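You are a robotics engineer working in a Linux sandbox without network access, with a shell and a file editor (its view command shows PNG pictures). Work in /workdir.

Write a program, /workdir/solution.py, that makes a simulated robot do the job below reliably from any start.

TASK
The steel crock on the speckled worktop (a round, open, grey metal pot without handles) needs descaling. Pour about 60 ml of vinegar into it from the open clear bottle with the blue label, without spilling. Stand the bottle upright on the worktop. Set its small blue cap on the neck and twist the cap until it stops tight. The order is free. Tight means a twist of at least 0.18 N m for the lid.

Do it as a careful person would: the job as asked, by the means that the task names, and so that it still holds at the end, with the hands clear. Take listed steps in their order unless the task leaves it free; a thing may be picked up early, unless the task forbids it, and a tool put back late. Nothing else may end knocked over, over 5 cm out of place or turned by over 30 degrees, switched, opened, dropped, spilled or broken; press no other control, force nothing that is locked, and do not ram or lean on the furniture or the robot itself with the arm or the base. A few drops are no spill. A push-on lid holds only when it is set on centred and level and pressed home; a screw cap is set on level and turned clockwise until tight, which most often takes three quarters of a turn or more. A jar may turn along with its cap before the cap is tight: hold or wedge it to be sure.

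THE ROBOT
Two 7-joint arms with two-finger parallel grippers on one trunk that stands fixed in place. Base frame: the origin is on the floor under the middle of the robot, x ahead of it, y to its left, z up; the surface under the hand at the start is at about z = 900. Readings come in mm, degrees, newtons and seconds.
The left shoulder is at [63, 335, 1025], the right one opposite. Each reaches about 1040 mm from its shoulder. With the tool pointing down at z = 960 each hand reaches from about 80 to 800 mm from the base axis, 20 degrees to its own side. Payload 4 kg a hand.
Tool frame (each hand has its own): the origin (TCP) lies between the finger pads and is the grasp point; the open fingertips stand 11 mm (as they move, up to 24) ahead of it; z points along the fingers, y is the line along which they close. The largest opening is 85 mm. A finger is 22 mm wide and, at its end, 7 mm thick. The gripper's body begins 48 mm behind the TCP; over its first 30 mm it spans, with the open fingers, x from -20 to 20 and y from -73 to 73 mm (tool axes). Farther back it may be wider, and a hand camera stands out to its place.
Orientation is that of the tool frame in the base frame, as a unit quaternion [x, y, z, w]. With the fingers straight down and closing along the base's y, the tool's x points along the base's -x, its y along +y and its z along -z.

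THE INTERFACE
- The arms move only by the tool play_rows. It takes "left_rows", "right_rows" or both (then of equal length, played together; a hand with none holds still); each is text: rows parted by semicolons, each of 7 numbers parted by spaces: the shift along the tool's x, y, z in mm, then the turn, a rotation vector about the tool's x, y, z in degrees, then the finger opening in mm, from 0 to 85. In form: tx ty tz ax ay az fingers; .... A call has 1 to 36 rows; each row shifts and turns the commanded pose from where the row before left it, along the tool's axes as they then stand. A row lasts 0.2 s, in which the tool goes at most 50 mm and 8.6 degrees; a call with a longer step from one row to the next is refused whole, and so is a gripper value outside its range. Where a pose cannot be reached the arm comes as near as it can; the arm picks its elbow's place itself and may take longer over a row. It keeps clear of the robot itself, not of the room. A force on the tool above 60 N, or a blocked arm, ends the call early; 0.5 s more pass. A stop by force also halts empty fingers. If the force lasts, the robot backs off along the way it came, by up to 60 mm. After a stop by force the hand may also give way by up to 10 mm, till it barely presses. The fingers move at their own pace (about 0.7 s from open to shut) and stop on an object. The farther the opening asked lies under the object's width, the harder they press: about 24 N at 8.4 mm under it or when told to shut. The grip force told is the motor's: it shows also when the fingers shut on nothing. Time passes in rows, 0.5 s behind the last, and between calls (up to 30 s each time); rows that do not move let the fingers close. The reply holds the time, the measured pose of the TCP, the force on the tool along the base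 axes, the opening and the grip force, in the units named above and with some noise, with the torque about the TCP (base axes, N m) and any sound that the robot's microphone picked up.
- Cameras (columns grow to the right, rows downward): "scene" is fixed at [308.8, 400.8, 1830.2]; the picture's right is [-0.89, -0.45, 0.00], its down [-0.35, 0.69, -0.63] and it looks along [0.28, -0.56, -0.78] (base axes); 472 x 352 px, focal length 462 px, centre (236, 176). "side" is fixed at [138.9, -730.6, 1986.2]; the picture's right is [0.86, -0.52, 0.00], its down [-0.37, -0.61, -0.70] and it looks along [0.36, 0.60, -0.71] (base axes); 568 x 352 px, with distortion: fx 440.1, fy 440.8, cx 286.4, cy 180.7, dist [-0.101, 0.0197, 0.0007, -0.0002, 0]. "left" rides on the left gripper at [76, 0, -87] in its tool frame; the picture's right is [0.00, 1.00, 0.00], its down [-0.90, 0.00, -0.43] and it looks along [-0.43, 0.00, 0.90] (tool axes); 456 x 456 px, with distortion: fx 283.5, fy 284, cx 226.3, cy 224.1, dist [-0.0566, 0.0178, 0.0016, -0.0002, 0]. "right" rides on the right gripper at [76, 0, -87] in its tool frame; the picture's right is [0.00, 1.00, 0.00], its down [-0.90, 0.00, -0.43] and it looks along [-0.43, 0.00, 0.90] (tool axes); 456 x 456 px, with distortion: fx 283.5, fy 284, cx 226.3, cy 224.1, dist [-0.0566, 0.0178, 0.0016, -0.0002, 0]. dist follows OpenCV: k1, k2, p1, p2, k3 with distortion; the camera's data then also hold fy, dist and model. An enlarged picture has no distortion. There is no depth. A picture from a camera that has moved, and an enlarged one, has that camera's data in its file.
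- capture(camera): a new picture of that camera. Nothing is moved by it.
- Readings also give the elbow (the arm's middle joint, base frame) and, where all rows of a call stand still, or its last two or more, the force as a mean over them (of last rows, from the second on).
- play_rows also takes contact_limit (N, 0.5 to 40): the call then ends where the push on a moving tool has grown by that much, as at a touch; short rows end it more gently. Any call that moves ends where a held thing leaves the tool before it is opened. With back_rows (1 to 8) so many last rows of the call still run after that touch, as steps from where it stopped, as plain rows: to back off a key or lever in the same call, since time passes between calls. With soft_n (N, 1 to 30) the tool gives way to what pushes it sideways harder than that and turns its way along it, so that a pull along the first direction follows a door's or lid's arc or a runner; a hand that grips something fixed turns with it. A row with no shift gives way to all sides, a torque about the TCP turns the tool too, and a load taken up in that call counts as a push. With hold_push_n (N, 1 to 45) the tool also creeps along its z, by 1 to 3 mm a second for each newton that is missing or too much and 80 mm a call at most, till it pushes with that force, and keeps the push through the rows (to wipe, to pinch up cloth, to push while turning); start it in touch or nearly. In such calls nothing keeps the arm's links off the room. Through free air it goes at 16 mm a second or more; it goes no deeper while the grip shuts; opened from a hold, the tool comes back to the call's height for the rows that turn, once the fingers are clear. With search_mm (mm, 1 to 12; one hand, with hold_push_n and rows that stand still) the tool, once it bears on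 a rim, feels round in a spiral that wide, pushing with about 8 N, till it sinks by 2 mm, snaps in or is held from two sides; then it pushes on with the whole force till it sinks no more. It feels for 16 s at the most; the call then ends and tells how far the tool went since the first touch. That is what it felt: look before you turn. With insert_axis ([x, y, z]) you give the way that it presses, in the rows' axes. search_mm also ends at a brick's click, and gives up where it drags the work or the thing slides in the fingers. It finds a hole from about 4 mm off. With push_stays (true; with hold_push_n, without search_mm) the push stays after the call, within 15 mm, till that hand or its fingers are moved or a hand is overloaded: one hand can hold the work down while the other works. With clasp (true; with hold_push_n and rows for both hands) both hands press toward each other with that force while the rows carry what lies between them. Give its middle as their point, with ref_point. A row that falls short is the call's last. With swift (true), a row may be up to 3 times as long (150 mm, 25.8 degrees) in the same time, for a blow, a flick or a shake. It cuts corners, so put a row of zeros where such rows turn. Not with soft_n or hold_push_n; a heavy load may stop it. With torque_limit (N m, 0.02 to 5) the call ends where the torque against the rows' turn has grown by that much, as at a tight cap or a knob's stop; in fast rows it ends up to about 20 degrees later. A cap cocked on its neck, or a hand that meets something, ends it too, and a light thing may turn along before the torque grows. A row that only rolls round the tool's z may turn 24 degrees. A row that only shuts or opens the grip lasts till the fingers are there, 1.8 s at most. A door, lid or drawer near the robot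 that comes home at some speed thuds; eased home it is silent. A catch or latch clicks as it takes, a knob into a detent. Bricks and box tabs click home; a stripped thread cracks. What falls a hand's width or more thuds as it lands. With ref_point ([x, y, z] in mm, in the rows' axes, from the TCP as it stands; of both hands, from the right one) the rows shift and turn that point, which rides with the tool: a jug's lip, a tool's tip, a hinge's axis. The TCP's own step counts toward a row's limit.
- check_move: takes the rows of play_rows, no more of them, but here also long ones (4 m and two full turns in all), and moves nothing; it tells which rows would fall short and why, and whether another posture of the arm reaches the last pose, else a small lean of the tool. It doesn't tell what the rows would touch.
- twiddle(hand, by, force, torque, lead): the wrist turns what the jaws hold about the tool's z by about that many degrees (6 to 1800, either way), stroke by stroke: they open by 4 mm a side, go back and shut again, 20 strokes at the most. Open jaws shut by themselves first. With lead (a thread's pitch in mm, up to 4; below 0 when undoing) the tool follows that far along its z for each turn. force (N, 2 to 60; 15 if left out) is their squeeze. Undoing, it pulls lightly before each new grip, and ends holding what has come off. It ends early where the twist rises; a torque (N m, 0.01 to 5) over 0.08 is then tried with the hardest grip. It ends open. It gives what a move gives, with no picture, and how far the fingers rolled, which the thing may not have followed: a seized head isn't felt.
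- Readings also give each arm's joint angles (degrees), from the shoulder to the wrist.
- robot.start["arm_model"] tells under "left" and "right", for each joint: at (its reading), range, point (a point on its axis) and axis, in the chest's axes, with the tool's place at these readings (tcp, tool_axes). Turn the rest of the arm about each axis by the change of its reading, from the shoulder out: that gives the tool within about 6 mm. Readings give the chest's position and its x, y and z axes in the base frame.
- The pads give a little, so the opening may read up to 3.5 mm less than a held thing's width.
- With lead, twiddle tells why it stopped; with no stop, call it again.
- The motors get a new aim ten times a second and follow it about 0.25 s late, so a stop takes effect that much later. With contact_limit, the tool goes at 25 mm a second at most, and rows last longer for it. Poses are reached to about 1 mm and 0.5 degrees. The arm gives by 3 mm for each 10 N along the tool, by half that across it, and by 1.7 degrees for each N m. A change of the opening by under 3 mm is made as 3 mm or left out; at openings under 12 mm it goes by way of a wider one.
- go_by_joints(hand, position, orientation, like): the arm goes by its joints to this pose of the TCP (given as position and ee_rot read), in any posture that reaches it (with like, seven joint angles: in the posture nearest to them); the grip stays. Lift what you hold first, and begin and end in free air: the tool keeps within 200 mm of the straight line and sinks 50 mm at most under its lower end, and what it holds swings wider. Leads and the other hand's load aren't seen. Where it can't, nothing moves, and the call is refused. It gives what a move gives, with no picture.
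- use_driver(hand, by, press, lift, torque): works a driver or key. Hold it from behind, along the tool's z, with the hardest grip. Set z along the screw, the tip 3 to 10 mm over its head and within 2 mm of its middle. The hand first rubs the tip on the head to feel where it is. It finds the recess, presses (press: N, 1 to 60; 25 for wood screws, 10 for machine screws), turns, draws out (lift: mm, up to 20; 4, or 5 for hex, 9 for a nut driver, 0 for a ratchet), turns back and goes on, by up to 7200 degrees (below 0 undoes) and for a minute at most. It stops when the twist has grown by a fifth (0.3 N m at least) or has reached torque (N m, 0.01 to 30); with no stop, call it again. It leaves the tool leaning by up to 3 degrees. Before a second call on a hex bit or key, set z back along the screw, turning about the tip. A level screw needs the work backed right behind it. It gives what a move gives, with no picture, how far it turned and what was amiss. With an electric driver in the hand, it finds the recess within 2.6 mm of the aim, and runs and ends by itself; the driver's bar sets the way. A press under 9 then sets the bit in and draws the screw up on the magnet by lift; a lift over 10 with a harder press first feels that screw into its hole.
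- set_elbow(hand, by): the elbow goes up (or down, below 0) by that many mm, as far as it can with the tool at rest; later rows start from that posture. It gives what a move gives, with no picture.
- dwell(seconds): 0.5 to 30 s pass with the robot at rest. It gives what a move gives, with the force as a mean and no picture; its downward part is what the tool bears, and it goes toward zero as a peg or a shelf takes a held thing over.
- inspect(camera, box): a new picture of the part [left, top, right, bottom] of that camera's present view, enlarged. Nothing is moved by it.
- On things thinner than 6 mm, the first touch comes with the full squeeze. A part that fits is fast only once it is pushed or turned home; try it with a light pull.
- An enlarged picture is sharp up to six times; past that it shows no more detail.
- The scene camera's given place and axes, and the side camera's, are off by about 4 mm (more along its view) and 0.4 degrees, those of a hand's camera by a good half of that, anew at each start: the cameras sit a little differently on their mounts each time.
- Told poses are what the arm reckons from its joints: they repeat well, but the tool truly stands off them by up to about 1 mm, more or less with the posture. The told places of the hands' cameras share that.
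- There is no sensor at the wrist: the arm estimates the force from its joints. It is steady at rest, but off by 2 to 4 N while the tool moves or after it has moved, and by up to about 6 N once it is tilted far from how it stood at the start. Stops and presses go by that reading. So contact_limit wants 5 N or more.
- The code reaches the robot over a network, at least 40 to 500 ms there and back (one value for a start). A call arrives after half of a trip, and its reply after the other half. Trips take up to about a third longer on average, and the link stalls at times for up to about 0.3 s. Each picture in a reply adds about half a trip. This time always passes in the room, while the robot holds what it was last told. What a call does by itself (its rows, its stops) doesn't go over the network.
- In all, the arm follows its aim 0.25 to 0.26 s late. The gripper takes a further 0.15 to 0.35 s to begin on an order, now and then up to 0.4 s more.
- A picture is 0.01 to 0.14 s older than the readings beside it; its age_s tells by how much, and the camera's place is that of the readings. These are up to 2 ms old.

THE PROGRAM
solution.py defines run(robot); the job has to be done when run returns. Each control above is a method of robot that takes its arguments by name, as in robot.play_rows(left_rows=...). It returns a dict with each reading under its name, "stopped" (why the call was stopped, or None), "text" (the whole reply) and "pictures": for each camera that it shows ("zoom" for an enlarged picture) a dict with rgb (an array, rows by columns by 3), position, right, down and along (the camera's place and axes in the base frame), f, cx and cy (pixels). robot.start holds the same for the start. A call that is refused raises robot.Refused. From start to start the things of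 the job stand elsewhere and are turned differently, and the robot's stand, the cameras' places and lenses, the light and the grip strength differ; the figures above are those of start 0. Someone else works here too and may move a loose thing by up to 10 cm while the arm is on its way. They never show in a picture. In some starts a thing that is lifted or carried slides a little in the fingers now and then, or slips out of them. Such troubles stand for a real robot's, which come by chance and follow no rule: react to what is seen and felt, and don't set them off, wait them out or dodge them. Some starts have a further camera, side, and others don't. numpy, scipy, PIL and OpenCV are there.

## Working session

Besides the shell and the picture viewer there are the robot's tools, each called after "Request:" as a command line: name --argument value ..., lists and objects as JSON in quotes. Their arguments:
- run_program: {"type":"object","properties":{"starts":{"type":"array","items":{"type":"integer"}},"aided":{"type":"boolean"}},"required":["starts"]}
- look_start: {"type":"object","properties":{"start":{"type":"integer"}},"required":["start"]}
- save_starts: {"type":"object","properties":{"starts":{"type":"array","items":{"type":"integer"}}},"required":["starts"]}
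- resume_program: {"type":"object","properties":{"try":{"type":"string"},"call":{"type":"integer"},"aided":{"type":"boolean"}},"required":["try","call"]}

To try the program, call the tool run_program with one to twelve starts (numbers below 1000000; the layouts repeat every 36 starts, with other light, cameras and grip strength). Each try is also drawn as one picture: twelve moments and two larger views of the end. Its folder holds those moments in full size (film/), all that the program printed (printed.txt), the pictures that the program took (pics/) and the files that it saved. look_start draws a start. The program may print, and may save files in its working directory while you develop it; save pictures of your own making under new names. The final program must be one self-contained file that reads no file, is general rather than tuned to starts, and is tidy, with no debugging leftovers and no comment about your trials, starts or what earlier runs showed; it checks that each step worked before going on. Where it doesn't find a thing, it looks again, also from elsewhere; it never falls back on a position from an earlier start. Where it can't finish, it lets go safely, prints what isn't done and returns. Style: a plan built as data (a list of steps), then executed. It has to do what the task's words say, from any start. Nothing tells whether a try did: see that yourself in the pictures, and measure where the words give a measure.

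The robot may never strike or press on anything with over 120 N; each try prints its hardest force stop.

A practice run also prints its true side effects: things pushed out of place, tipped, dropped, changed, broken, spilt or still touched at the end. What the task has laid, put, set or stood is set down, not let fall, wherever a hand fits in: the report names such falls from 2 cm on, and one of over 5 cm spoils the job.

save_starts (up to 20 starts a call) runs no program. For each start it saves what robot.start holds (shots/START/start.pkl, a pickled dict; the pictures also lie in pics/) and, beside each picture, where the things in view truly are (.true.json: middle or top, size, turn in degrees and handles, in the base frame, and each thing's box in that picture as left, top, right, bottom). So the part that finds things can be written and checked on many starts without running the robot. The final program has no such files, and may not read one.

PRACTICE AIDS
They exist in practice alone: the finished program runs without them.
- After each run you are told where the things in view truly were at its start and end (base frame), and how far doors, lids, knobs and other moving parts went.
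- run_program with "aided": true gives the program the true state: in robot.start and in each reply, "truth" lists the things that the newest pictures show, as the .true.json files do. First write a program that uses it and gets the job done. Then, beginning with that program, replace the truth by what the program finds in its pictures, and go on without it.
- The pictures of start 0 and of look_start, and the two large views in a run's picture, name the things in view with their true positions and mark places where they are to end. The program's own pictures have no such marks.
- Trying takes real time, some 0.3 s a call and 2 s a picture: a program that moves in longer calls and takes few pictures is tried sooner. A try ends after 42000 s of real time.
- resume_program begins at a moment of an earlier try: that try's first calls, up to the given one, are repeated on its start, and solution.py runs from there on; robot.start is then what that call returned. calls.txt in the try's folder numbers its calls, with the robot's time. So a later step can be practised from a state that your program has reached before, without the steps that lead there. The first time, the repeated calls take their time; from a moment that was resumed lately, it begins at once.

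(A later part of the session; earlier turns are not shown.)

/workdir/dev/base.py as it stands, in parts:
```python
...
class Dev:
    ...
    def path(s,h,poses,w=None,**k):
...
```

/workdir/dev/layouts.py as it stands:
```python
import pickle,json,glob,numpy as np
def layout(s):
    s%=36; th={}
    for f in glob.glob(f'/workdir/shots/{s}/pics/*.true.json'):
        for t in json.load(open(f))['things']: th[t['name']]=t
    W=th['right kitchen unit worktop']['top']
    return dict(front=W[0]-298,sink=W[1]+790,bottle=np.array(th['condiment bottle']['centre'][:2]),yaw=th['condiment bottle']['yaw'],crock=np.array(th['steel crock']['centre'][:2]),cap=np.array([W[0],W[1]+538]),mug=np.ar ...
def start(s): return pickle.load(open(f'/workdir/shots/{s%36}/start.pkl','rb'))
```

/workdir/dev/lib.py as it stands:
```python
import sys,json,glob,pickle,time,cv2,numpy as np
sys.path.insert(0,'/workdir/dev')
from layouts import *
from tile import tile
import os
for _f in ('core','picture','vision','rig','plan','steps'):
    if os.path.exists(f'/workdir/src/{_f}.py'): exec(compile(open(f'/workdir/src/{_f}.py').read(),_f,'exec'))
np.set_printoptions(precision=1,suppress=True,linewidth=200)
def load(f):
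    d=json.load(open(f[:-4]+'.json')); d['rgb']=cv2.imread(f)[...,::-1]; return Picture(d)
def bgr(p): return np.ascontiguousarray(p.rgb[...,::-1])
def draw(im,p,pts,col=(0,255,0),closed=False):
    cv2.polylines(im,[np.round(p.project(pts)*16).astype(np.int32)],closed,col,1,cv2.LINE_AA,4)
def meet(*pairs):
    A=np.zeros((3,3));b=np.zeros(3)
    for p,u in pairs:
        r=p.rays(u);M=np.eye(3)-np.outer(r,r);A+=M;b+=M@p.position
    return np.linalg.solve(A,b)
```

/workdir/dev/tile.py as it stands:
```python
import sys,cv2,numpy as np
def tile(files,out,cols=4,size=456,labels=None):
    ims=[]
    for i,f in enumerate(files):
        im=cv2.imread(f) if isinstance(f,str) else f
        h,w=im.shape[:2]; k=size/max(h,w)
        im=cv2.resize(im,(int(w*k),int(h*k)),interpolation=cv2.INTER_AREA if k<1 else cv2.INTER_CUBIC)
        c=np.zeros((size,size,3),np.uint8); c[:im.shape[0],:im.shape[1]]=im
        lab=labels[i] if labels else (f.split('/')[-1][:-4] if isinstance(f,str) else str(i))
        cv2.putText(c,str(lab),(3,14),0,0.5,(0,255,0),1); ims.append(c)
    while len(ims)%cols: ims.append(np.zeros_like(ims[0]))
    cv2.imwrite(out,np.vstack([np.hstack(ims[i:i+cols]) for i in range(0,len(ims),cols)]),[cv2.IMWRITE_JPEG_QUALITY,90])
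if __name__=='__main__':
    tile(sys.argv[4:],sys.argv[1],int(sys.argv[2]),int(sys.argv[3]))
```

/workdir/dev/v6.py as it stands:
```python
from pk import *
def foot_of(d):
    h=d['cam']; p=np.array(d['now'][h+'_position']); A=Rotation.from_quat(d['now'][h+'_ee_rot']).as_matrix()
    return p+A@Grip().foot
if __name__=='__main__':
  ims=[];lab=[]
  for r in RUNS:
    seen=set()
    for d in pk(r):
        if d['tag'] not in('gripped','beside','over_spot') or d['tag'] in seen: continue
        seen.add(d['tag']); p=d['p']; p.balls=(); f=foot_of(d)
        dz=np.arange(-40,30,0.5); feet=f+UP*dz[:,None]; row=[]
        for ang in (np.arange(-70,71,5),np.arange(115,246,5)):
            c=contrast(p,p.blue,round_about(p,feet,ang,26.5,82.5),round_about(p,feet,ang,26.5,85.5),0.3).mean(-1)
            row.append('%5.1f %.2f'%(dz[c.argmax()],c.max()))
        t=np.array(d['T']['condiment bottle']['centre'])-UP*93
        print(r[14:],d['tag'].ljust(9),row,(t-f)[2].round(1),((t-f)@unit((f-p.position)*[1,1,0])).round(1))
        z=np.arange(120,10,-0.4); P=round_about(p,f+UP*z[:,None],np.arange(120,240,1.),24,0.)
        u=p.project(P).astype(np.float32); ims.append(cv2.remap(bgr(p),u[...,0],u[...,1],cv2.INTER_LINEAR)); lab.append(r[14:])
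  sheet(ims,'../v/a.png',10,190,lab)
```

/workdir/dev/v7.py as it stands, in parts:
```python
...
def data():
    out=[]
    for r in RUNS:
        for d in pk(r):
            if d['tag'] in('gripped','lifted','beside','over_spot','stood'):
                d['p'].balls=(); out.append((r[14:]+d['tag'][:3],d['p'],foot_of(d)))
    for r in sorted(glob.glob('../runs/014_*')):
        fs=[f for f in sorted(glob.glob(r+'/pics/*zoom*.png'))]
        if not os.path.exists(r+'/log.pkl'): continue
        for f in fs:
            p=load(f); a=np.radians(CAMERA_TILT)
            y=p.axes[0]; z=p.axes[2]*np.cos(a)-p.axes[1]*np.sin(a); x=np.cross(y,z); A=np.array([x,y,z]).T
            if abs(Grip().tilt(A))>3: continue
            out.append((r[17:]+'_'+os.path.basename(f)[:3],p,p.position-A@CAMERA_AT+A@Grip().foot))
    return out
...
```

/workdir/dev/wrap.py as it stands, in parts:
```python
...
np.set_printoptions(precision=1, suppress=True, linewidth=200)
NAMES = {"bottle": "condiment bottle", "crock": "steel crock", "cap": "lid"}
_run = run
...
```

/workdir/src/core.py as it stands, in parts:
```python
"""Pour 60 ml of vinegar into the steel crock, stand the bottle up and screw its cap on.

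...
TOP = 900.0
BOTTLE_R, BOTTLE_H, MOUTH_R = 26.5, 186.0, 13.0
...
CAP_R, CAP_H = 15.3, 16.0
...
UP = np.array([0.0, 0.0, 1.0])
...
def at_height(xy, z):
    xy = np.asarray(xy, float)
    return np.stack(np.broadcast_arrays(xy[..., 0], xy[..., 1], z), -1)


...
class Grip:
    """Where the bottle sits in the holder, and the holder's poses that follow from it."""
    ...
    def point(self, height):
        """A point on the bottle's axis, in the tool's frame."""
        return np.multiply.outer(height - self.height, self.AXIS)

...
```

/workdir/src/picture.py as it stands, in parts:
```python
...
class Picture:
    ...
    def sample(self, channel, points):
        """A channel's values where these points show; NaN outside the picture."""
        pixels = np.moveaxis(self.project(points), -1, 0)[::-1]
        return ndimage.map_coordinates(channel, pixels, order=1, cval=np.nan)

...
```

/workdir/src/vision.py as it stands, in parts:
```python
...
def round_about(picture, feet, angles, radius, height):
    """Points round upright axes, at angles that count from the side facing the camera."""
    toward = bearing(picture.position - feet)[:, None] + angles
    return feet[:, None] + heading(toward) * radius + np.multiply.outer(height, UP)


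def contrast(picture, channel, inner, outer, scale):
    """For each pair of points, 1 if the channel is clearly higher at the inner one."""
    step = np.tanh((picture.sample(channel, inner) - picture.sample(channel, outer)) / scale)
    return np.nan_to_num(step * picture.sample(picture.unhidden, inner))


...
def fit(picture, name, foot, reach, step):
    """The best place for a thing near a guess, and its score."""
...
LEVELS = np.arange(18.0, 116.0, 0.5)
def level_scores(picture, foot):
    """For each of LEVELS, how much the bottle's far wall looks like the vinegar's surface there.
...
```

View /workdir/runs/017_start2237/film.png

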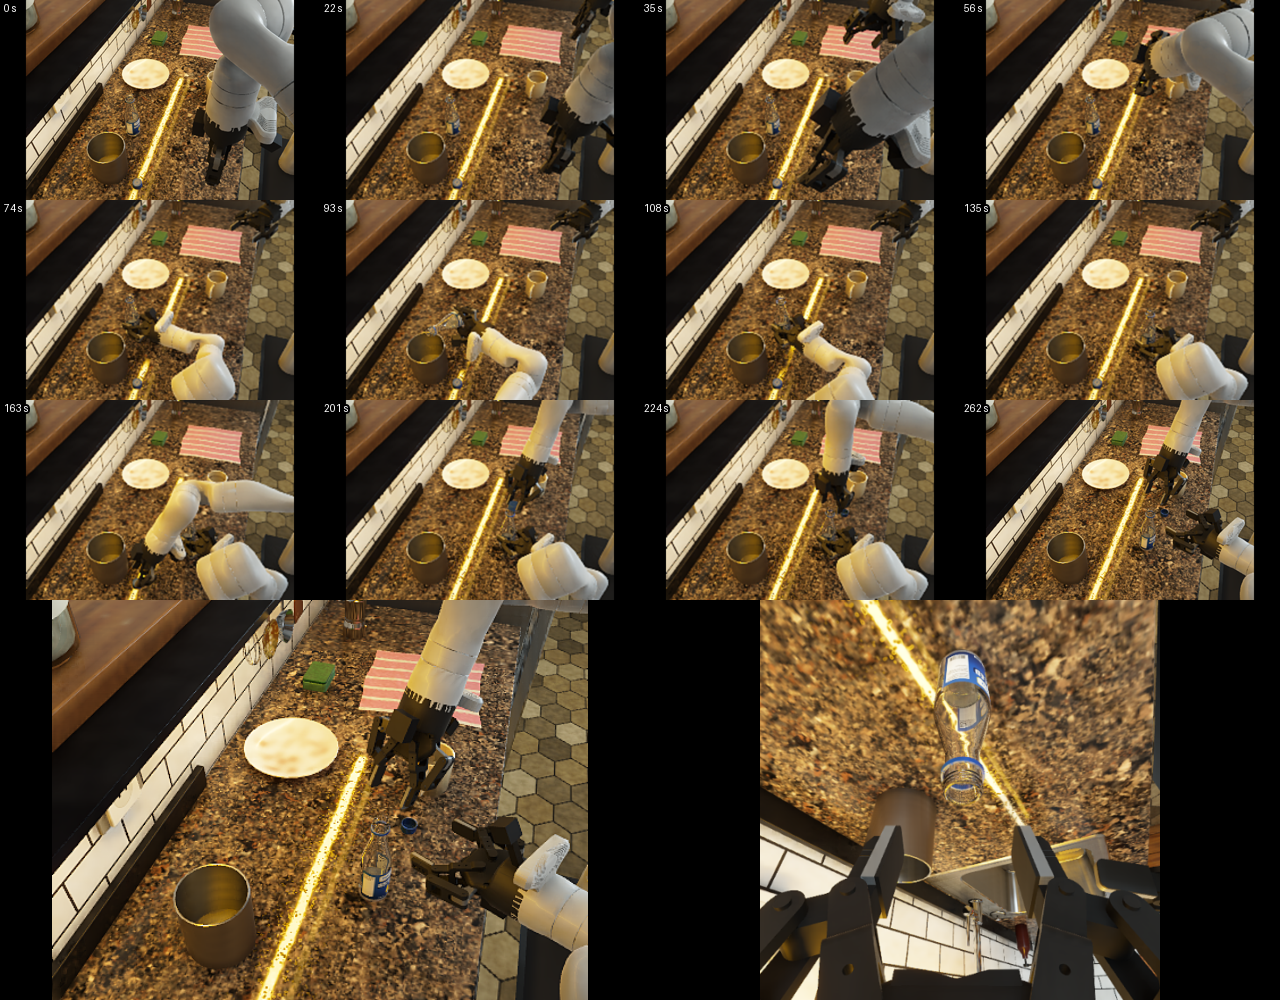

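```bash
cd /workdir; cat > dev/ps.py <<'EOF'
import sys,glob; sys.path.insert(0,'/workdir/dev')
from tile import tile
# ps.py out cols size run:call,call ...
fs=[];lab=[]
for a in sys.argv[4:]:
    r,cs=a.split(':'); d=glob.glob(f'/workdir/runs/*start{r}' if '_' not in r else f'/workdir/runs/{r}'); d=sorted(d)[-1]
    for c in cs.split(','):
        for f in glob.glob(f'{d}/pics/{int(c):03d}_*.png'): fs.append(f); lab.append(f'{r} {c}')
tile(fs,sys.argv[1],int(sys.argv[2]),int(sys.argv[3]),lab)
EOF
python3 dev/ps.py v/a.jpg 5 380 2237:81,82,86,87,90,95 2160:44,61,97,101; for s in 2199 2237 2275 2314 2355 2395 2435; do echo "== $s"; grep -E "label_shift|level_scores|volume" runs/017_start$s/diag.txt | awk '{ if ($2=="label_shift") {printf "%s L %s %s %s%s%s%s%s", $1,$3,$4,$6,$7,$8,$9,$10} else if ($2=="level_scores") printf " lv %s %s | ", $3,$4; else printf "V %s %s | ",$3,$4}'; echo; done
```

```text
== 2199
46 L -2.0 0.92 [-1.90.8-0.4] lv 41.5 1.06 | 48 L -2.0 0.91 [-1.30.3-0.8] lv 41.5 1.05 | 55 L -2.0 0.94 [-2.2-0.20.4] lv 42.0 0.88 | V 61 0.99 | 64 L -2.0 0.98 [-1.61.-0.] lv 41.5 0.95 | V 61 0.95 | 69 L -2.0 0.98 [-1.61.-0.] lv 41.5 0.94 | 
== 2237
37 L -6.5 0.81 [-1.0.70.4] lv 46.5 0.91 | 39 L -6.0 0.81 [-0.71.2-0.] lv 46.5 0.82 | 42 L -6.5 0.84 [-0.31.-0.7] lv 46.5 0.90 | V 71 0.88 | 54 L -5.5 0.84 [-0.51.0.5] lv 46.5 0.90 | V 71 0.90 | 59 L -5.5 0.84 [-0.51.0.5] lv 46.5 0.92 | 
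== 2275
39 L -6.5 0.77 [0.30.8-0.6] lv 46.5 0.91 | 41 L -7.0 0.73 [0.51.4-0.7] lv 47.0 0.89 | 46 L -3.5 0.60 [0.51.20.2] lv 44.0 1.21 | V 68 0.86 | 55 L -6.0 0.67 [-0.21.-0.7] lv 46.0 1.14 | V 70 1.14 | 60 L -6.0 0.68 [-0.21.-0.7] lv 46.0 1.11 | 
== 2314
38 L -3.5 0.86 [2.1-0.7-0.4] lv 42.5 0.89 | 40 L -41.0 0.74 [-0.10.3-33.4] lv 42.0 1.10 | 56 L -3.0 0.88 [2.8-0.9-0.3] lv 42.5 0.94 | 58 L -38.5 0.69 [1.3-0.7-33.2] lv 42.0 0.89 | 73 L -1.0 0.98 [3.2-1.30.8] lv 43.0 0.90 | 75 L -36.5 0.80 [4.5-1.1-34.4] lv 43.5 0.96 | 90 L -2.0 0.99 [3.6-0.8-0.] lv 43.5 0.90 | 92 L -2.0 0.98 [3.4-0.80.3] lv 43.5 0.87 | 97 L -1.5 0.93 [3.8-0.40.1] lv 43.5 0.89 | V 64 0.89 | 109 L -2.0 0.89 [2.8-1.0.3] lv 43.5 0.89 | V 65 0.89 | 111 L -2.0 0.89 [2.8-1.0.3] lv 43.5 0.88 | 
== 2355
45 L -2.0 0.70 [1.2-0.5-0.] lv 41.5 0.67 | 47 L -2.5 0.73 [0.9-0.4-0.3] lv 41.5 0.62 | 55 L -4.5 0.70 [0.2-0.2-0.9] lv 43.0 0.59 | V 64 0.59 | 83 L -4.5 0.63 [0.6-0.3-0.4] lv 42.5 0.57 | V 63 0.57 | 85 L -4.5 0.63 [0.6-0.3-0.4] lv 42.5 0.57 | 
== 2395
36 L -9.5 0.64 [-2.62.4-0.1] lv 47.5 0.61 | 38 L -9.5 0.60 [-2.12.0.1] lv 47.0 0.40 | 43 L -10.0 0.60 [-2.91.2-0.5] lv 47.5 0.83 | V 73 0.61 | 52 L -10.5 0.63 [-3.21.70.3] lv 48.5 0.83 | V 75 0.83 | 54 L -10.5 0.63 [-3.21.70.3] lv 48.5 0.84 | 
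== 2435
43 L -3.5 1.02 [-1.33.2-0.3] lv 45.0 0.72 | 45 L -24.0 0.81 [-1.82.3-20.3] lv 43.0 0.65 | 62 L -3.5 0.84 [-4.3-0.80.2] lv 45.0 0.50 | 64 L -3.5 0.82 [-4.-1.90.6] lv 45.5 0.29 | 69 L -5.0 0.88 [-4.9-1.-0.4] lv 45.0 0.56 | V 68 0.49 | 87 L -12.0 0.93 [-6.6-0.3-3.8] lv 47.0 0.61 | V 72 0.61 | 89 L -12.0 0.93 [-6.6-0.3-3.8] lv 47.0 0.64 | Traceback (most recent call last):
  File "/workdir/dev/ps.py", line 9, in <module>
    tile(fs,sys.argv[1],int(sys.argv[2]),int(sys.argv[3]),lab)
    ~~~~^^^^^^^^^^^^^^^^^^^^^^^^^^^^^^^^^^^^^^^^^^^^^^^^^^^^^^
  File "/workdir/dev/tile.py", line 12, in tile
    cv2.imwrite(out,np.vstack([np.hstack(ims[i:i+cols]) for i in range(0,len(ims),cols)]),[cv2.IMWRITE_JPEG_QUALITY,90])
                    ~~~~~~~~~^^^^^^^^^^^^^^^^^^^^^^^^^^^^^^^^^^^^^^^^^^^^^^^^^^^^^^^^^^^^
    return _nx.concatenate(arrs, 0, dtype=dtype, casting=casting)
           ~~~~~~~~~~~~~~~^^^^^^^^^^^^^^^^^^^^^^^^^^^^^^^^^^^^^^^
ValueError: need at least one array to concatenate
```

View /workdir/v/a.jpg

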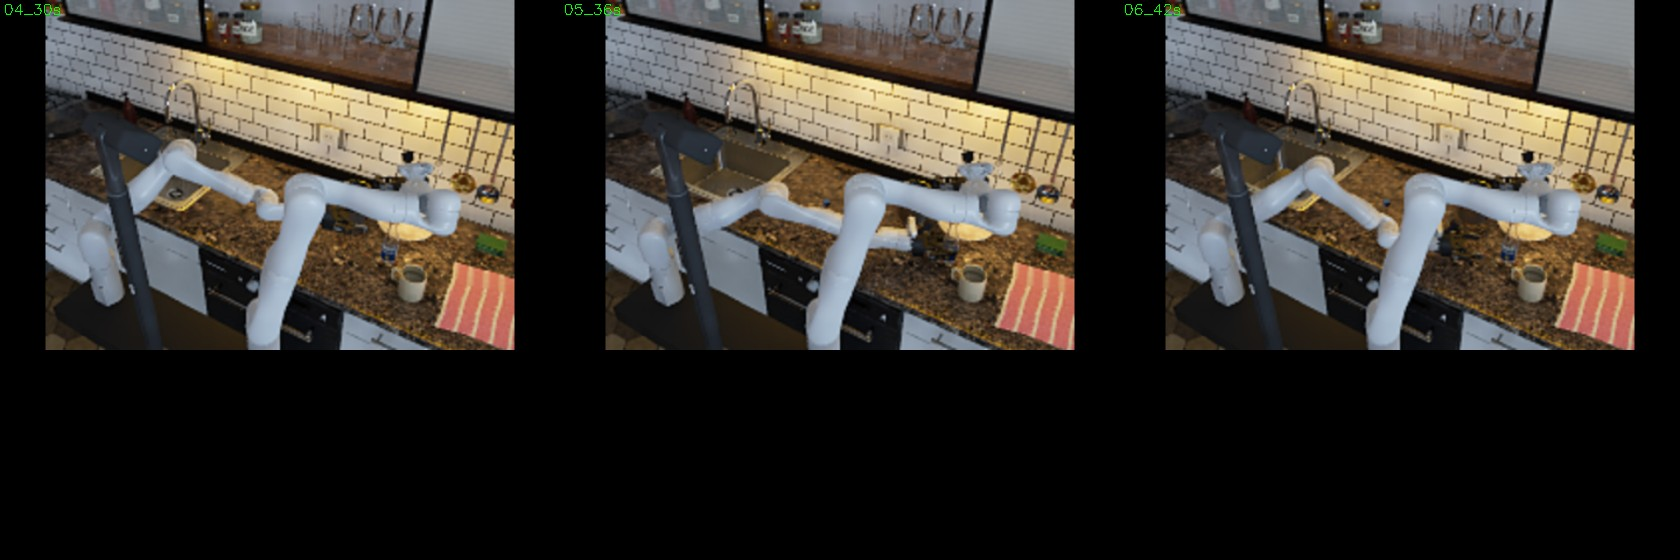

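```bash
cd /workdir; ls runs/017_start2237 runs/017_start2237/pics | tr '\n' ' '; head -5 runs/017_start2237/calls.txt; wc -l runs/017_start2237/calls.txt; ls runs/017_start2435/pics | wc -l
```

```text
runs/017_start2237: calls.txt diag.txt film film.png log.pkl pics printed.txt solution.py  runs/017_start2237/pics: 000_left.json 000_left.png 000_right.json 000_right.png 000_scene.json 000_scene.png 000_side.json 000_side.png 001_left.json 001_left.png 002_zoom.json 002_zoom.png 003_zoom.json 003_zoom.png 004_zoom.json 004_zoom.png 005_zoom.json 005_zoom.png 006_right.json 006_right.png 007_zoom.json 007_zoom.png 014_right.json 014_right.png 016_left.json 016_left.png 020_right.json 020_right.png 023_left.json 023_left.png 028_right.json 028_right.png 041_zoom.json 041_zoom.png 044_zoom.json 044_zoom.png 048_zoom.json 048_zoom.png 050_zoom.json 050_zoom.png 051_zoom.json 051_zoom.png 054_zoom.json 054_zoom.png 056_zoom.json 056_zoom.png 057_right.json 057_right.png 059_zoom.json 059_zoom.png 060_zoom.json 060_zoom.png 070_zoom.json 070_zoom.png 071_zoom.json 071_zoom.png 072_right.json 072_right.png 073_zoom.json 073_zoom.png 074_zoom.json 074_zoom.png 075_zoom.json 075_zoom.png 083_zoom.json 083_zoom.png 096_zoom.json 096_zoom.png 099_zoom.json 099_zoom.png 103_zoom.json 103_zoom.png 104_zoom.json 104_zoom.png 109_zoom.json 109_zoom.png 110_zoom.json 110_zoom.png 115_zoom.json 115_zoom.png 120_zoom.json 120_zoom.png 123_zoom.json 123_zoom.png 131_zoom.json 131_zoom.png 133_zoom.json 133_zoom.png 141_zoom.json 141_zoom.png 143_zoom.json 143_zoom.png 1 0.2 s capture
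2 0.9 s inspect
3 1.5 s inspect
4 2.8 s inspect
5 3.6 s inspect
122 runs/017_start2237/calls.txt
118
```

```bash
cd /workdir; cat > dev/ps.py <<'EOF'
import sys,glob,pickle; sys.path.insert(0,'/workdir/dev')
from tile import tile
def folder(r): return sorted(glob.glob(f'/workdir/runs/*start{r}' if '_' not in str(r) else f'/workdir/runs/{r}'))[-1]
def files(r):
    d=folder(r); L=pickle.load(open(d+'/log.pkl','rb'))
    fs=[f for f in sorted(glob.glob(d+'/pics/*.png')) if '/000_' not in f]
    ix=[i+1 for i,e in enumerate(L) if e[0] in('capture','inspect')]
    return dict(zip(ix,fs)),L
if __name__=='__main__':
  fs=[];lab=[]
  for a in sys.argv[4:]:
    r,cs=a.split(':'); F,_=files(r)
    for c in cs.split(','): fs.append(F[int(c)]); lab.append(f'{r} {c}')
  tile(fs,sys.argv[1],int(sys.argv[2]),int(sys.argv[3]),lab)
EOF
python3 dev/ps.py v/a.jpg 5 380 2237:81,82,86,87,90,95 2160:44,61,97,101
```

```text
(no output)
```

View /workdir/v/a.jpg

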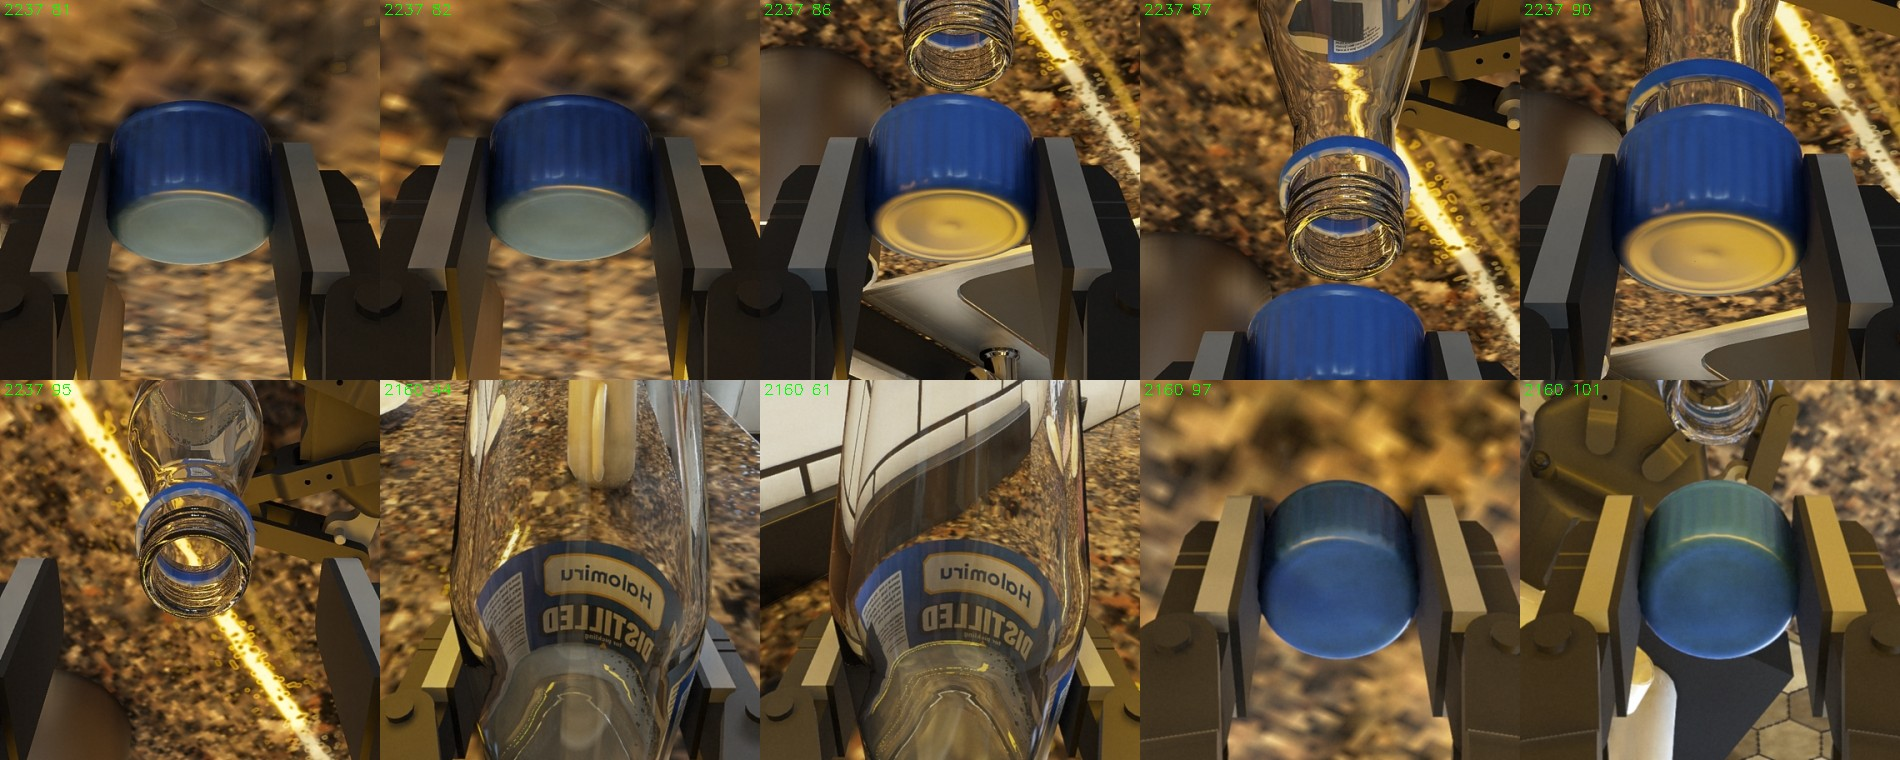

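```bash
cd /workdir; for s in 2199 2275 2314 2355 2395 2435; do echo "=== $s"; sed -n '/== take the cap/,$p' runs/017_start$s/diag.txt | grep -vE "guesses|cap_on_neck|stop: .*torque|^[0-9]+ ==" | sed 's/np.float64//g' | cut -c1-150; done; python3 - <<'EOF'
import pickle,glob
for f in sorted(glob.glob('/workdir/runs/017*/log.pkl')):
    L=pickle.load(open(f,'rb'))
    for i,(n,k,r,dt) in enumerate(L):
        if 'search_mm' in k:
            h=[a for a in k if 'rows' in a][0][:-5]; prev=[e for e in L[:i] if 'left_position' in e[2]][-1][2]
            print(f[23:27],i+1,'dt %.1f'%(r['t']-prev['t']),prev[h+'_position'],r[h+'_position'],{a:b for a,b in r.items() if not a.startswith(('left','right','chest','text','truth')) and a!='t'})
EOF
```

```text
=== 2199
83 sight right cap True [-2.  -0.2]
85 sight right cap True [-1.5 -0.5]
89 fit cap [-1.5 -0.8  0. ] 0.83
90 fit cap [-1.  -1.   1.8] 0.84
90 cap_in_hand [-4.3  1.7 26.7] held [-5.6  1.7 28.1] bias None true [-4.7  0.3 28.5]
92 {'yaw': (-30.0), 'pitch': (66.0), 'neck_yaw': (-30.0), 'safe': (0.6451192502003764)}
94 fit cap [-0.9 -0.4  2.6] 0.87
94 cap_in_hand [-3.7  1.4 26.2] held [-5.6  1.7 28.1] bias [ 1.2 -0.  -1.4] true [-4.2  0.6 28.8]
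95 fit bottle [-2.2 -0.4  0. ] 0.59
97 stop: stopped in row 2 (right hand): it sank and bears again, or is held from two sides; the com
98 fit cap [ 0.  -1.2  5.8] 0.83
98 cap_in_hand [-1.7  0.9 22.7] held [-4.9  1.4 27.6] bias [ 1.2 -0.  -1.4] true [-4.7 -0.1 27.7]
102 fit cap [-2.  -0.4  0. ] 0.85
104 fit cap [ 0.  -0.9  0. ] 0.83
104 find_cap_axis [-0.9 -0.1  0. ] [  0.   0. 175.]
108 stroke 121 False w 31.3 F [2.1, 0.4, 4.3]
112 stroke 120 False w 31.5 F [0.7, 0.8, 4.5]
116 stroke 23 True w 31.5 F [2.7, 0.7, 0.6]
120 stroke 9 True w 31.3 F [1.1, 0.8, -0.5]
124 stroke 3 True w 31.5 F [-1.2, 0.3, -0.9]
131 fit cap [2.  3.6 4. ] 0.88
131 end {'bottle': (array([ 501., -178.,  900.]), 0), 'crock': (array([749.,  23., 900.]), 0), 'cap': (array([ 501., -178., 1071.]), 0)} real 857
=== 2275
76 sight right cap True [1. 1.]
78 sight right cap True [ 1.2 -0.8]
82 fit cap [ 1.  -1.5  0. ] 0.92
83 fit cap [ 1.5 -2.2  1.2] 0.90
83 cap_in_hand [ 1.  -0.4 24.1] held [ 0.1 -0.3 25.3] bias None true [-1.7 -0.2 25.3]
85 {'yaw': (-60.0), 'pitch': (90.0), 'neck_yaw': (-90.0), 'safe': (1.5)}
87 fit cap [ 0.4 -2.7  1.2] 0.96
87 cap_in_hand [ 0.6 -0.8 24.6] held [ 0.1 -0.3 25.3] bias [ 0.9 -0.1 -1.2] true [-2.1 -0.4 25.7]
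88 fit bottle [ 0.6 -0.4  0. ] 0.83
90 stop: stopped in row 2 (right hand): it sank and bears again, or is held from two sides; the com
91 fit cap [ 2.3 -8.6  7.8] 0.86
91 cap_in_hand [ 7.7 -1.7 17. ] held [-0.3 -0.8 25.8] bias [ 0.9 -0.1 -1.2] true [-0.9  0.5 24.8]
91 FAILED the cap did not sink onto the neck
91 {'yaw': (-60.0), 'pitch': (90.0), 'neck_yaw': (-90.0), 'safe': (1.5)}
93 fit cap [ 0.4 -1.7  0.6] 0.96
93 cap_in_hand [ 0.8 -0.4 25. ] held [ 6.8 -1.7 18.3] bias [ 0.9 -0.1 -1.2] true [-1.   0.  25.6]
94 fit bottle [ 0.6 -0.4  0. ] 0.83
96 stop: stopped in row 2 (right hand): it sank and bears again, or is held from two sides; the com
97 fit cap [ 1.3 -0.8  0.7] 0.84
97 cap_in_hand [-0.4 -1.6 24. ] held [-0.1 -0.4 26.3] bias [ 0.9 -0.1 -1.2] true [-1.2 -0.3 24.7]
101 fit cap [ 1.4 -0.4  0. ] 0.91
103 fit cap [1.1 0.9 0. ] 0.83
103 find_cap_axis [0.9 0.2 0. ] [  0.   0. 175.]
107 stroke 120 False w 31.2 F [-1.2, -2.4, 4.6]
111 stroke 120 False w 31.6 F [-0.2, -0.1, 3.8]
116 stroke 33 True w 30.8 F [0.0, -1.1, -1.4]
120 stroke 3 True w 31.2 F [-0.5, -0.5, -1.2]
124 stroke 3 True w 31.2 F [-0.4, -0.8, -0.6]
131 fit cap [-0.4  4.1  4. ] 0.89
131 end {'bottle': (array([ 462., -328.,  900.]), 0), 'crock': (array([ 623., -227.,  900.]), 0), 'cap': (array([ 462., -328., 1071.]), 0)} real 778
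=== 2314
127 sight right cap True [ 2.  -2.2]
129 sight right cap True [ 2.5 -2.5]
133 fit cap [ 2.  -3.2  0. ] 0.93
134 fit cap [ 3.2  0.2 -3.2] 0.96
134 cap_in_hand [ 1.3 -1.1 30.1] held [ 4.2 -1.8 26.2] bias None true [ 2.4  1.6 26.6]
137 {'yaw': (-120.0), 'pitch': (102.0), 'neck_yaw': (-120.0), 'safe': (1.1638704914668252)}
139 fit cap [ 1.4 -1.4  0.4] 0.73
139 cap_in_hand [ 2.  -1.2 22.8] held [ 4.2 -1.8 26.2] bias [-2.9  0.7  3.9] true [ 1.6  0.7 23.4]
140 fit bottle [ 3.5 -0.4  0. ] 0.79
142 stop: stopped in row 2 (right hand): it sank and bears again, or is held from two sides; the com
143 fit cap [ 2.6 -1.4 -0.9] 0.72
143 cap_in_hand [ 1.4 -1.7 23.8] held [ 4.9 -1.9 18.9] bias [-2.9  0.7  3.9] true [ 1.2  1.3 22.9]
147 fit cap [ 0.5 -3.9  0. ] 0.95
149 fit cap [3.  1.1 0. ] 0.86
149 find_cap_axis [ 0.3 -0.7  0. ] [  1.   0. 175.]
153 stroke 120 False w 31.7 F [0.3, -0.1, 3.7]
158 stroke 120 False w 31.2 F [1.5, 0.2, 4.2]
163 stroke 32 True w 31.2 F [0.7, -0.1, -0.1]
167 stroke 2 True w 31.2 F [0.7, 0.1, -0.3]
171 stroke 5 True w 31.2 F [-0.2, -0.6, 1.1]
177 fit cap [-6.3  5.3  4. ] 0.86
177 end {'bottle': (array([ 571., -134.,  900.]), 0), 'crock': (array([724., 185., 900.]), 0), 'cap': (array([ 571., -134., 1071.]), 0)} real 1116
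=== 2355
100 sight right cap True [-1.2 -0.2]
102 sight right cap True [1.2 2.2]
106 fit cap [2. 3. 0.] 0.91
107 fit cap [ 1.   2.8 -2. ] 0.92
107 cap_in_hand [-2.8 -1.8 28.5] held [-1.4 -1.5 26.8] bias None true [-4.6  0.1 26.1]
109 {'yaw': (30.0), 'pitch': (78.0), 'neck_yaw': (30.0), 'safe': (1.5)}
111 fit cap [ 1.3  3.2 -1.7] 0.82
111 cap_in_hand [-2.  -2.  27.9] held [-1.4 -1.5 26.8] bias [-1.4 -0.3  1.8] true [-4.2  0.1 25.7]
112 fit bottle [0.4 1.8 0. ] 0.64
114 stop: stopped in row 2 (right hand): it sank and bears again, or is held from two sides; the com
115 fit cap [3.5 3.6 0.3] 0.81
115 cap_in_hand [ 0.5 -1.6 26.4] held [-0.6 -1.7 26.2] bias [-1.4 -0.3  1.8] true [-4.4 -0.2 25.7]
119 fit cap [1.6 2.5 0. ] 0.84
121 fit cap [-4.4  2.   0. ] 0.92
121 find_cap_axis [-1.3  0.6  0. ] [  0.   0. 175.]
125 stroke 120 False w 31.6 F [3.6, 0.7, 4.6]
129 stroke 121 False w 31.1 F [4.7, 0.8, 3.6]
134 stroke 18 True w 31.1 F [0.3, -0.2, 2.4]
138 stroke 9 True w 31.6 F [-0.5, 1.8, 3.7]
142 stroke 5 True w 31.1 F [0.2, -0.2, 3.0]
149 fit cap [-1.1 11.   4. ] 0.65
149 end {'bottle': (array([488., -31., 900.]), 0), 'crock': (array([799., 268., 900.]), 0), 'cap': (array([ 488.,  -31., 1071.]), 0)} real 820
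=== 2395
71 sight right cap True [1.  1.5]
73 sight right cap True [0.8 1. ]
77 fit cap [0.2 0.8 0. ] 0.88
78 fit cap [-1.5 -3.   2.2] 0.88
78 cap_in_hand [ 9.2 -0.5 24.6] held [ 6.3 -0.1 28.4] bias None true [ 7.  -0.2 28.1]
80 {'yaw': (-120.0), 'pitch': (114.0), 'neck_yaw': (-90.0), 'safe': (1.152358047929068)}
82 fit cap [0.9 0.2 0.6] 0.95
82 cap_in_hand [ 6.3 -0.6 27.8] held [ 6.3 -0.1 28.4] bias [ 2.9 -0.4 -3.7] true [ 6.7  0.3 28.3]
83 fit bottle [0.6 2.1 0. ] 0.81
85 stop: stopped in row 2 (right hand): it sank and bears again, or is held from two sides; the com
86 fit cap [ 0.8 -0.4  0.3] 0.94
86 cap_in_hand [ 6.7 -1.  27.1] held [ 3.5 -0.2 31.6] bias [ 2.9 -0.4 -3.7] true [ 6.5 -0.1 27.6]
90 fit cap [0.6 0.4 0. ] 0.89
92 fit cap [-0.4  1.4  0. ] 0.84
92 find_cap_axis [-0.2  0.6  0. ] [  1.   1. 175.]
96 stroke 120 False w 31.5 F [-0.4, -4.3, 4.7]
100 stroke 120 False w 31.3 F [-0.4, -3.2, 5.4]
104 stroke 27 True w 31.3 F [0.3, -0.1, 0.2]
108 stroke 5 True w 31.3 F [1.8, 0.2, 0.5]
112 stroke 4 True w 31.3 F [-1.0, -1.6, 1.5]
118 fit cap [-0.7  3.1  4. ] 0.85
118 end {'bottle': (array([435., -26., 900.]), 0), 'crock': (array([740., 102., 900.]), 0), 'cap': (array([ 435.,  -26., 1071.]), 0)} real 726
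=== 2435
102 sight right cap True [-1.8  0. ]
104 sight right cap True [0.5 1.2]
108 fit cap [1.  1.8 0. ] 0.85
109 fit cap [-0.8 -1.  -8. ] 0.91
109 cap_in_hand [-6.1 -0.1 34.8] held [-1.3  0.  27.7] bias None true [-3.2  0.  27.2]
110 stop: stopped in row 6 (right hand): the held thing left the tool; the commanded pose is now the
110 FAILED stopped in row 6 (right hand): the held thing left the tool; the commanded pose is now the measured one
115 sight right cap True [-3.   0.8]
115 FAILED the cap lies elsewhere now
118 sight right cap True [-2.2  1.2]
120 sight right cap True [1. 2.]
124 fit cap [1.8 1.2 0. ] 0.86
125 fit cap [ 0.   1.  -4.5] 0.89
125 cap_in_hand [-4.5 -1.1 30.7] held [-2.  -0.4 26.7] bias [-4.9 -0.2  7.1] true [-4.1 -0.2 26.2]
127 {'yaw': (30.0), 'pitch': (78.0), 'neck_yaw': (30.0), 'safe': (1.5)}
129 fit cap [ 0.6  1.6 -3.7] 0.91
129 cap_in_hand [-4.1 -1.2 30.3] held [-2.  -0.4 26.7] bias [-2.5 -0.7  4.1] true [-4.7 -0.1 26.4]
130 fit bottle [-1.3  0.2  0. ] 0.70
132 stop: stopped in row 2 (right hand): it sank and bears again, or is held from two sides; the com
133 fit cap [ 1.4  1.4 -1.6] 0.82
133 cap_in_hand [-2.4 -0.8 27.8] held [-1.6 -0.5 26.2] bias [-2.5 -0.7  4.1] true [-3.9 -0.3 25.9]
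137 fit cap [4.5 2.7 0. ] 0.86
139 fit cap [-1.5  1.4  0. ] 0.93
139 find_cap_axis [1.8 0.3 0. ] [  0.   0. 175.]
143 stroke 120 False w 31.5 F [-2.7, 0.4, 2.8]
147 stroke 120 False w 31.2 F [-3.5, 0.1, 4.7]
152 stroke 32 True w 31.5 F [-1.3, 1.3, 0.5]
156 stroke 2 True w 31.2 F [-1.0, 1.3, 0.5]
160 stroke 3 True w 31.2 F [-1.0, 2.1, -0.1]
168 fit cap [-5.3  0.9  4. ] 0.78
168 end {'bottle': (array([ 551., -131.,  900.]), 0), 'crock': (array([784., 184., 900.]), 0), 'cap': (array([ 551., -131., 1071.]), 0)} real 900
2160 104 dt 18.5 [506.4, -171.7, 1118.2] [506.4, -174.7, 1098.8] {'stopped': None, 'the right tool went since the first touch': [0.2, -3.0, 0.1]}
2199 97 dt 7.4 [495.4, -174.0, 1119.2] [494.7, -174.6, 1102.2] {'stopped': 'stopped in row 2 (right hand): it sank and bears again, or is held from two sides; the commanded pose is now the measured one', 'the right tool went since the first touch': [-1.0, -1.2, -11.5], 'stopped in row 2 (right hand)': 'it sank and bears again, or is held from two sides; the commanded pose is now the measured one'}
2237 89 dt 19.0 [457.6, -196.2, 1132.8] [458.3, -195.7, 1113.2] {'stopped': None, 'the right tool went since the first touch': [0.7, 0.1, 0.3]}
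2275 90 dt 6.0 [461.9, -328.4, 1118.3] [461.5, -329.9, 1099.8] {'stopped': 'stopped in row 2 (right hand): it sank and bears again, or is held from two sides; the commanded pose is now the measured one', 'the right tool went since the first touch': [-1.0, -1.5, -11.6], 'stopped in row 2 (right hand)': 'it sank and bears again, or is held from two sides; the commanded pose is now the measured one'}
2275 96 dt 9.5 [460.2, -326.7, 1118.6] [462.9, -329.1, 1099.7] {'stopped': 'stopped in row 2 (right hand): it sank and bears again, or is held from two sides; the commanded pose is now the measured one', 'the right tool went since the first touch': [3.0, -2.4, -11.4], 'stopped in row 2 (right hand)': 'it sank and bears again, or is held from two sides; the commanded pose is now the measured one'}
2314 142 dt 13.7 [573.4, -131.8, 1112.7] [571.5, -137.9, 1097.6] {'stopped': 'stopped in row 2 (right hand): it sank and bears again, or is held from two sides; the commanded pose is now the measured one', 'the right tool went since the first touch': [-2.1, -6.0, -11.4], 'stopped in row 2 (right hand)': 'it sank and bears again, or is held from two sides; the commanded pose is now the measured one'}
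2355 114 dt 8.8 [485.2, -32.7, 1119.0] [487.3, -30.6, 1101.1] {'stopped': 'stopped in row 2 (right hand): it sank and bears again, or is held from two sides; the commanded pose is now the measured one', 'the right tool went since the first touch': [2.2, 2.0, -11.3], 'stopped in row 2 (right hand)': 'it sank and bears again, or is held from two sides; the commanded pose is now the measured one'}
2395 85 dt 7.6 [435.8, -33.4, 1123.3] [435.9, -30.4, 1102.8] {'stopped': 'stopped in row 2 (right hand): it sank and bears again, or is held from two sides; the commanded pose is now the measured one', 'the right tool went since the first touch': [0.4, 3.3, -11.4], 'stopped in row 2 (right hand)': 'it sank and bears again, or is held from two sides; the commanded pose is now the measured one'}
2435 132 dt 8.3 [548.2, -131.2, 1118.4] [550.9, -132.1, 1101.1] {'stopped': 'stopped in row 2 (right hand): it sank and bears again, or is held from two sides; the commanded pose is now the measured one', 'the right tool went since the first touch': [3.0, -0.5, -11.4], 'stopped in row 2 (right hand)': 'it sank and bears again, or is held from two sides; the commanded pose is now the measured one'}
```

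```bash
cd /workdir/dev; cat > w1.py <<'EOF'
from lib import *
import ps
NAMES = {"bottle": "condiment bottle", "crock": "steel crock", "cap": "lid"}
def frames(r):
    F,L=ps.files(r); T={}; now=None; out={}
    for i,(n,k,rep,dt) in enumerate(L):
        for t in rep.get('truth') or []: T[t['name']]=t
        if 'left_position' in rep: now=rep
        if i+1 in F: out[i+1]=dict(f=F[i+1],cam=k['camera'],now=now,T={n:np.array(T[v]['centre'],float)-UP*{'bottle':93,'crock':62,'cap':9}[n] for n,v in NAMES.items() if v in T})
    return out
def pose(d): h=d['cam']; return np.array(d['now'][h+'_position']),Rotation.from_quat(d['now'][h+'_ee_rot']).as_matrix()
def diag(r): return [l.split() for l in open(ps.folder(r)+'/diag.txt')]
R17=[2160,2199,2237,2275,2314,2355,2395,2435]
def wall(p,foot): 
    b=p.sample(p.blue,round_about(p,foot[None],np.tile(np.arange(-60,61,20),2),CAP_R,np.repeat([5,11],7)))[0]; return '%.2f'%np.nanmedian(b)
if __name__=='__main__':
  for r in R17:
    D=frames(r); row=[]; neck=[]; tab=[]
    for l in diag(r):
        c=int(l[0]) if l[0].isdigit() else 0
        if l[1]=='cap_in_hand':
            d=D[c]; p=load(d['f']); P,A=pose(d); tl=A.T@(d['T']['cap']-P)
            if 'None' in l: held=A.T@(fit(p,'cap',at_height(d['T']['cap'],TOP),(8,8,0),2)[0]-P); t0=tl
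            f,s=fit(p,'cap',P+A@held,(10,10,0),2); row.append(f"{A.T@(f-P)-held} {s:.2f} true {tl-t0} w{wall(p,f)}")
        if l[1]=='cap_on_neck':
            d=D[c]; p=load(d['f']); f,s=fit(p,'cap',d['T']['bottle']+UP*175,(14,14,0),2); neck.append(f'{s:.2f} w{wall(p,f)}')
        if l[1]=='sight' and l[3]=='cap' and l[4]=='True' and 'cap' in D[c]['T']:
            d=D[c]; p=load(d['f']); f,s=fit(p,'cap',d['T']['cap'],(8,8,0),2); tab.append(f'{s:.2f} w{wall(p,f)}')
    print(r,'\n   '.join(row)); print('   neck',neck,'table',tab)
EOF
python3 w1.py
```

```text
2160 [0. 0. 0.] 0.93 true [0. 0. 0.] w0.31
   [0. 0. 0.] 0.88 true [ 0.7  0.1 -0. ] w0.16
   [-1.   0.2 -0. ] 0.80 true [ 0.1 -0.1 -0.9] w0.23
   neck ['0.87 w0.22', '0.90 w0.77', '0.69 w0.91'] table ['0.99 w0.97', '0.68 w0.40', '0.96 w-0.06']
2199 [0. 0. 0.] 0.82 true [0. 0. 0.] w-0.42
   [ 0.4 -0.2  0.2] 0.83 true [0.5 0.3 0.3] w-0.02
   [-0.1 -0.2 -0.1] 0.77 true [ 0.  -0.4 -0.7] w-0.08
   neck ['0.85 w0.23', '0.83 w0.50', '0.88 w0.67'] table ['0.98 w0.88', '0.00 wnan', '0.97 w0.37', '0.91 w-0.59']
2237 [0. 0. 0.] 0.86 true [0. 0. 0.] w0.85
   [ 3.4 -0.5 -1.6] 0.44 true [ 1.2 -0.4 -1.2] w0.97
   [11.5  0.7 -5.3] 0.53 true [ 2.2 -0.1 -1.4] w0.02
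   neck ['0.58 w-0.10', '0.47 w0.07', '0.58 w-0.00', '0.48 w-0.10', '0.58 w-0.11', '0.47 w-0.05'] table ['0.99 w0.72', '0.98 w0.63', '0.98 w0.67']
2275 [0. 0. 0.] 0.90 true [0. 0. 0.] w0.31
   [ 0.5 -0.5  0. ] 0.96 true [-0.4 -0.2  0.4] w0.40
   [-0.2 -0.8  0. ] 0.86 true [ 0.8  0.7 -0.5] w0.52
   [1.3 0.2 0. ] 0.96 true [0.7 0.2 0.3] w0.36
   [-0.  -1.5 -0. ] 0.84 true [ 0.5 -0.  -0.6] w0.64
   neck ['0.91 w0.60', '0.83 w0.05', '0.89 w0.61'] table ['0.98 w0.57', '0.00 wnan', '0.89 w0.37', '0.98 w0.25']
2314 [0. 0. 0.] 0.94 true [0. 0. 0.] w0.64
   [-4.4 -0.3  0.9] 0.58 true [-0.8 -0.9 -3.2] w1.02
   [ 2.9 -0.3 -0.6] 0.51 true [-1.1 -0.2 -3.7] w0.66
   neck ['0.95 w0.67', '0.86 w0.05', '0.76 w0.84'] table ['0.98 w0.92', '0.99 w0.61', '0.99 w0.52']
2355 [0. 0. 0.] 0.91 true [0. 0. 0.] w-0.28
   [0.2 0.7 0. ] 0.80 true [ 0.3  0.  -0.4] w-0.06
   [ 0.7 -0.2  0.1] 0.81 true [ 0.2 -0.3 -0.4] w-0.11
   neck ['0.84 w0.02', '0.92 w0.52', '0.85 w0.60'] table ['0.99 w0.86', '0.91 w0.33', '0.97 w-0.43']
2395 [0. 0. 0.] 0.87 true [0. 0. 0.] w0.87
   [-0.5 -0.5  0.2] 0.95 true [-0.3  0.5  0.2] w0.80
   [-0.5 -0.5  0.2] 0.94 true [-0.5  0.1 -0.5] w0.84
   neck ['0.89 w0.85', '0.85 w0.14', '0.85 w0.59'] table ['0.98 w0.62', '0.98 w0.90', '0.99 w0.84', '0.98 w0.74']
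2435 [0. 0. 0.] 0.85 true [0. 0. 0.] w-0.39
   [-1.3 -0.2 -0.3] 0.88 true [-0.9 -0.3 -1. ] w-0.12
   [-0.9 -0.5 -0.2] 0.84 true [-1.5 -0.1 -0.8] w-0.15
   [-0.7 -0.7 -0.1] 0.81 true [-0.6 -0.3 -1.4] w-0.18
   neck ['0.86 w-0.10', '0.93 w0.36', '0.81 w0.91'] table ['0.98 w0.78', '0.94 w0.13', '0.95 w-0.36', '0.99 w0.15', '0.89 w0.03', '0.97 w-0.36']/workdir/dev/w1.py:15: RuntimeWarning: All-NaN slice encountered
  b=p.sample(p.blue,round_about(p,foot[None],np.tile(np.arange(-60,61,20),2),CAP_R,np.repeat([5,11],7)))[0]; return '%.2f'%np.nanmedian(b)
```

```bash
cd /workdir/dev; cat > w2.py <<'EOF'
from w1 import *
import v7
def edges(p,foot):
    sh=np.arange(-20,12,0.25); feet=foot+UP*sh[:,None]; o=[]
    for ang in (np.arange(-70,71,5),np.arange(115,246,5)):
        u,v=(round_about(p,feet,ang,BOTTLE_R,80+off) for off in (-1.5,1.5))
        c=(contrast(p,p.blue,u,v,0.3)*np.nan_to_num(np.clip(p.sample(p.blue,u)*3+1.5,0,1))).mean(-1)
        o.append('%5.1f %.2f'%(sh[c.argmax()],c.max()) if c.max()>0.15 else ' '*10)
    return ' | '.join(o)
rows=[]
for n,p,f in v7.data():
    if n[-3:]=='gri' and not (rows and rows[-1][0]==n) or '_' in n and not (rows and rows[-1][0].split('_')[0]==n.split('_')[0]): rows.append((n,p,f))
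for r in R17:
    D=frames(r); c=[int(l[0]) for l in diag(r) if l[1]=='label_shift'][0]; P,A=pose(D[c]); rows.append((str(r),load(D[c]['f']),P+A@Grip().point(0.)))
for n,p,f in rows:
    p.balls=[]; s=level_scores(p,f); print(n.ljust(11),'level %.1f %.2f'%(LEVELS[s.argmax()],s.max()),edges(p,f))
EOF
sed -i 's/Grip().foot/Grip().point(0.)/' v6.py v7.py; sed -i 's/if abs(Grip().tilt(A))>3: continue/if (A@Grip.AXIS)[2]<0.9986: continue/' v7.py; python3 w2.py
```

```text
1086gri     level 38.0 0.92  -2.8 0.67 |           
1124gri     level 43.5 0.82   4.0 0.34 |   1.5 0.62
1163gri     level 43.5 1.07   3.5 0.67 |           
1201gri     level 39.0 1.27            |  -2.8 0.70
1241gri     level 43.5 1.25   2.0 0.72 |           
1317gri     level 43.0 0.81   3.0 0.50 |   1.0 0.36
1392gri     level 35.5 0.56  -6.5 0.79 |  -6.2 0.45
1430gri     level 40.5 0.68   4.8 0.45 |  -1.0 0.38
1473gri     level 39.5 0.95            |  -2.0 0.41
1510gri     level 43.0 0.91   3.8 0.23 |   1.0 0.76
11284_017   level 37.0 0.92  -6.5 0.60 |           
2054_019    level 46.5 0.49   5.5 0.39 |           
252111_019  level 45.5 1.01            |   2.5 0.83
35976_018   level 47.0 0.87   7.0 0.52 |   2.5 0.58
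396_017     level 41.0 0.96  -5.2 0.17 |  -1.0 0.81
432043_019  level 45.5 0.82   6.0 0.61 |   0.8 0.28
720009_018  level 43.5 0.61   3.2 0.45 |   1.0 0.45
7312_019    level 48.5 1.18            |   3.5 0.69
844429_020  level 45.5 1.27            |   0.2 0.77
90037_019   level 42.5 0.59   0.5 0.44 |           
972014_017  level 45.0 0.47   6.2 0.41 |   3.2 0.58
2160        level 38.0 1.04   3.0 0.15 |   0.5 0.64
2199        level 39.5 1.05            |  -1.2 0.84
2237        level 40.0 1.00  -2.5 0.75 |  -3.5 0.17
2275        level 40.0 0.92  -2.8 0.77 |  -2.5 0.17
2314        level 39.0 0.86  -2.2 0.42 |  -2.0 0.67
2355        level 39.5 0.68   0.2 0.41 |  -0.8 0.41
2395        level 38.0 0.66  -5.5 0.65 |           
2435        level 41.5 0.73  -0.8 0.57 |  -2.5 0.48
```

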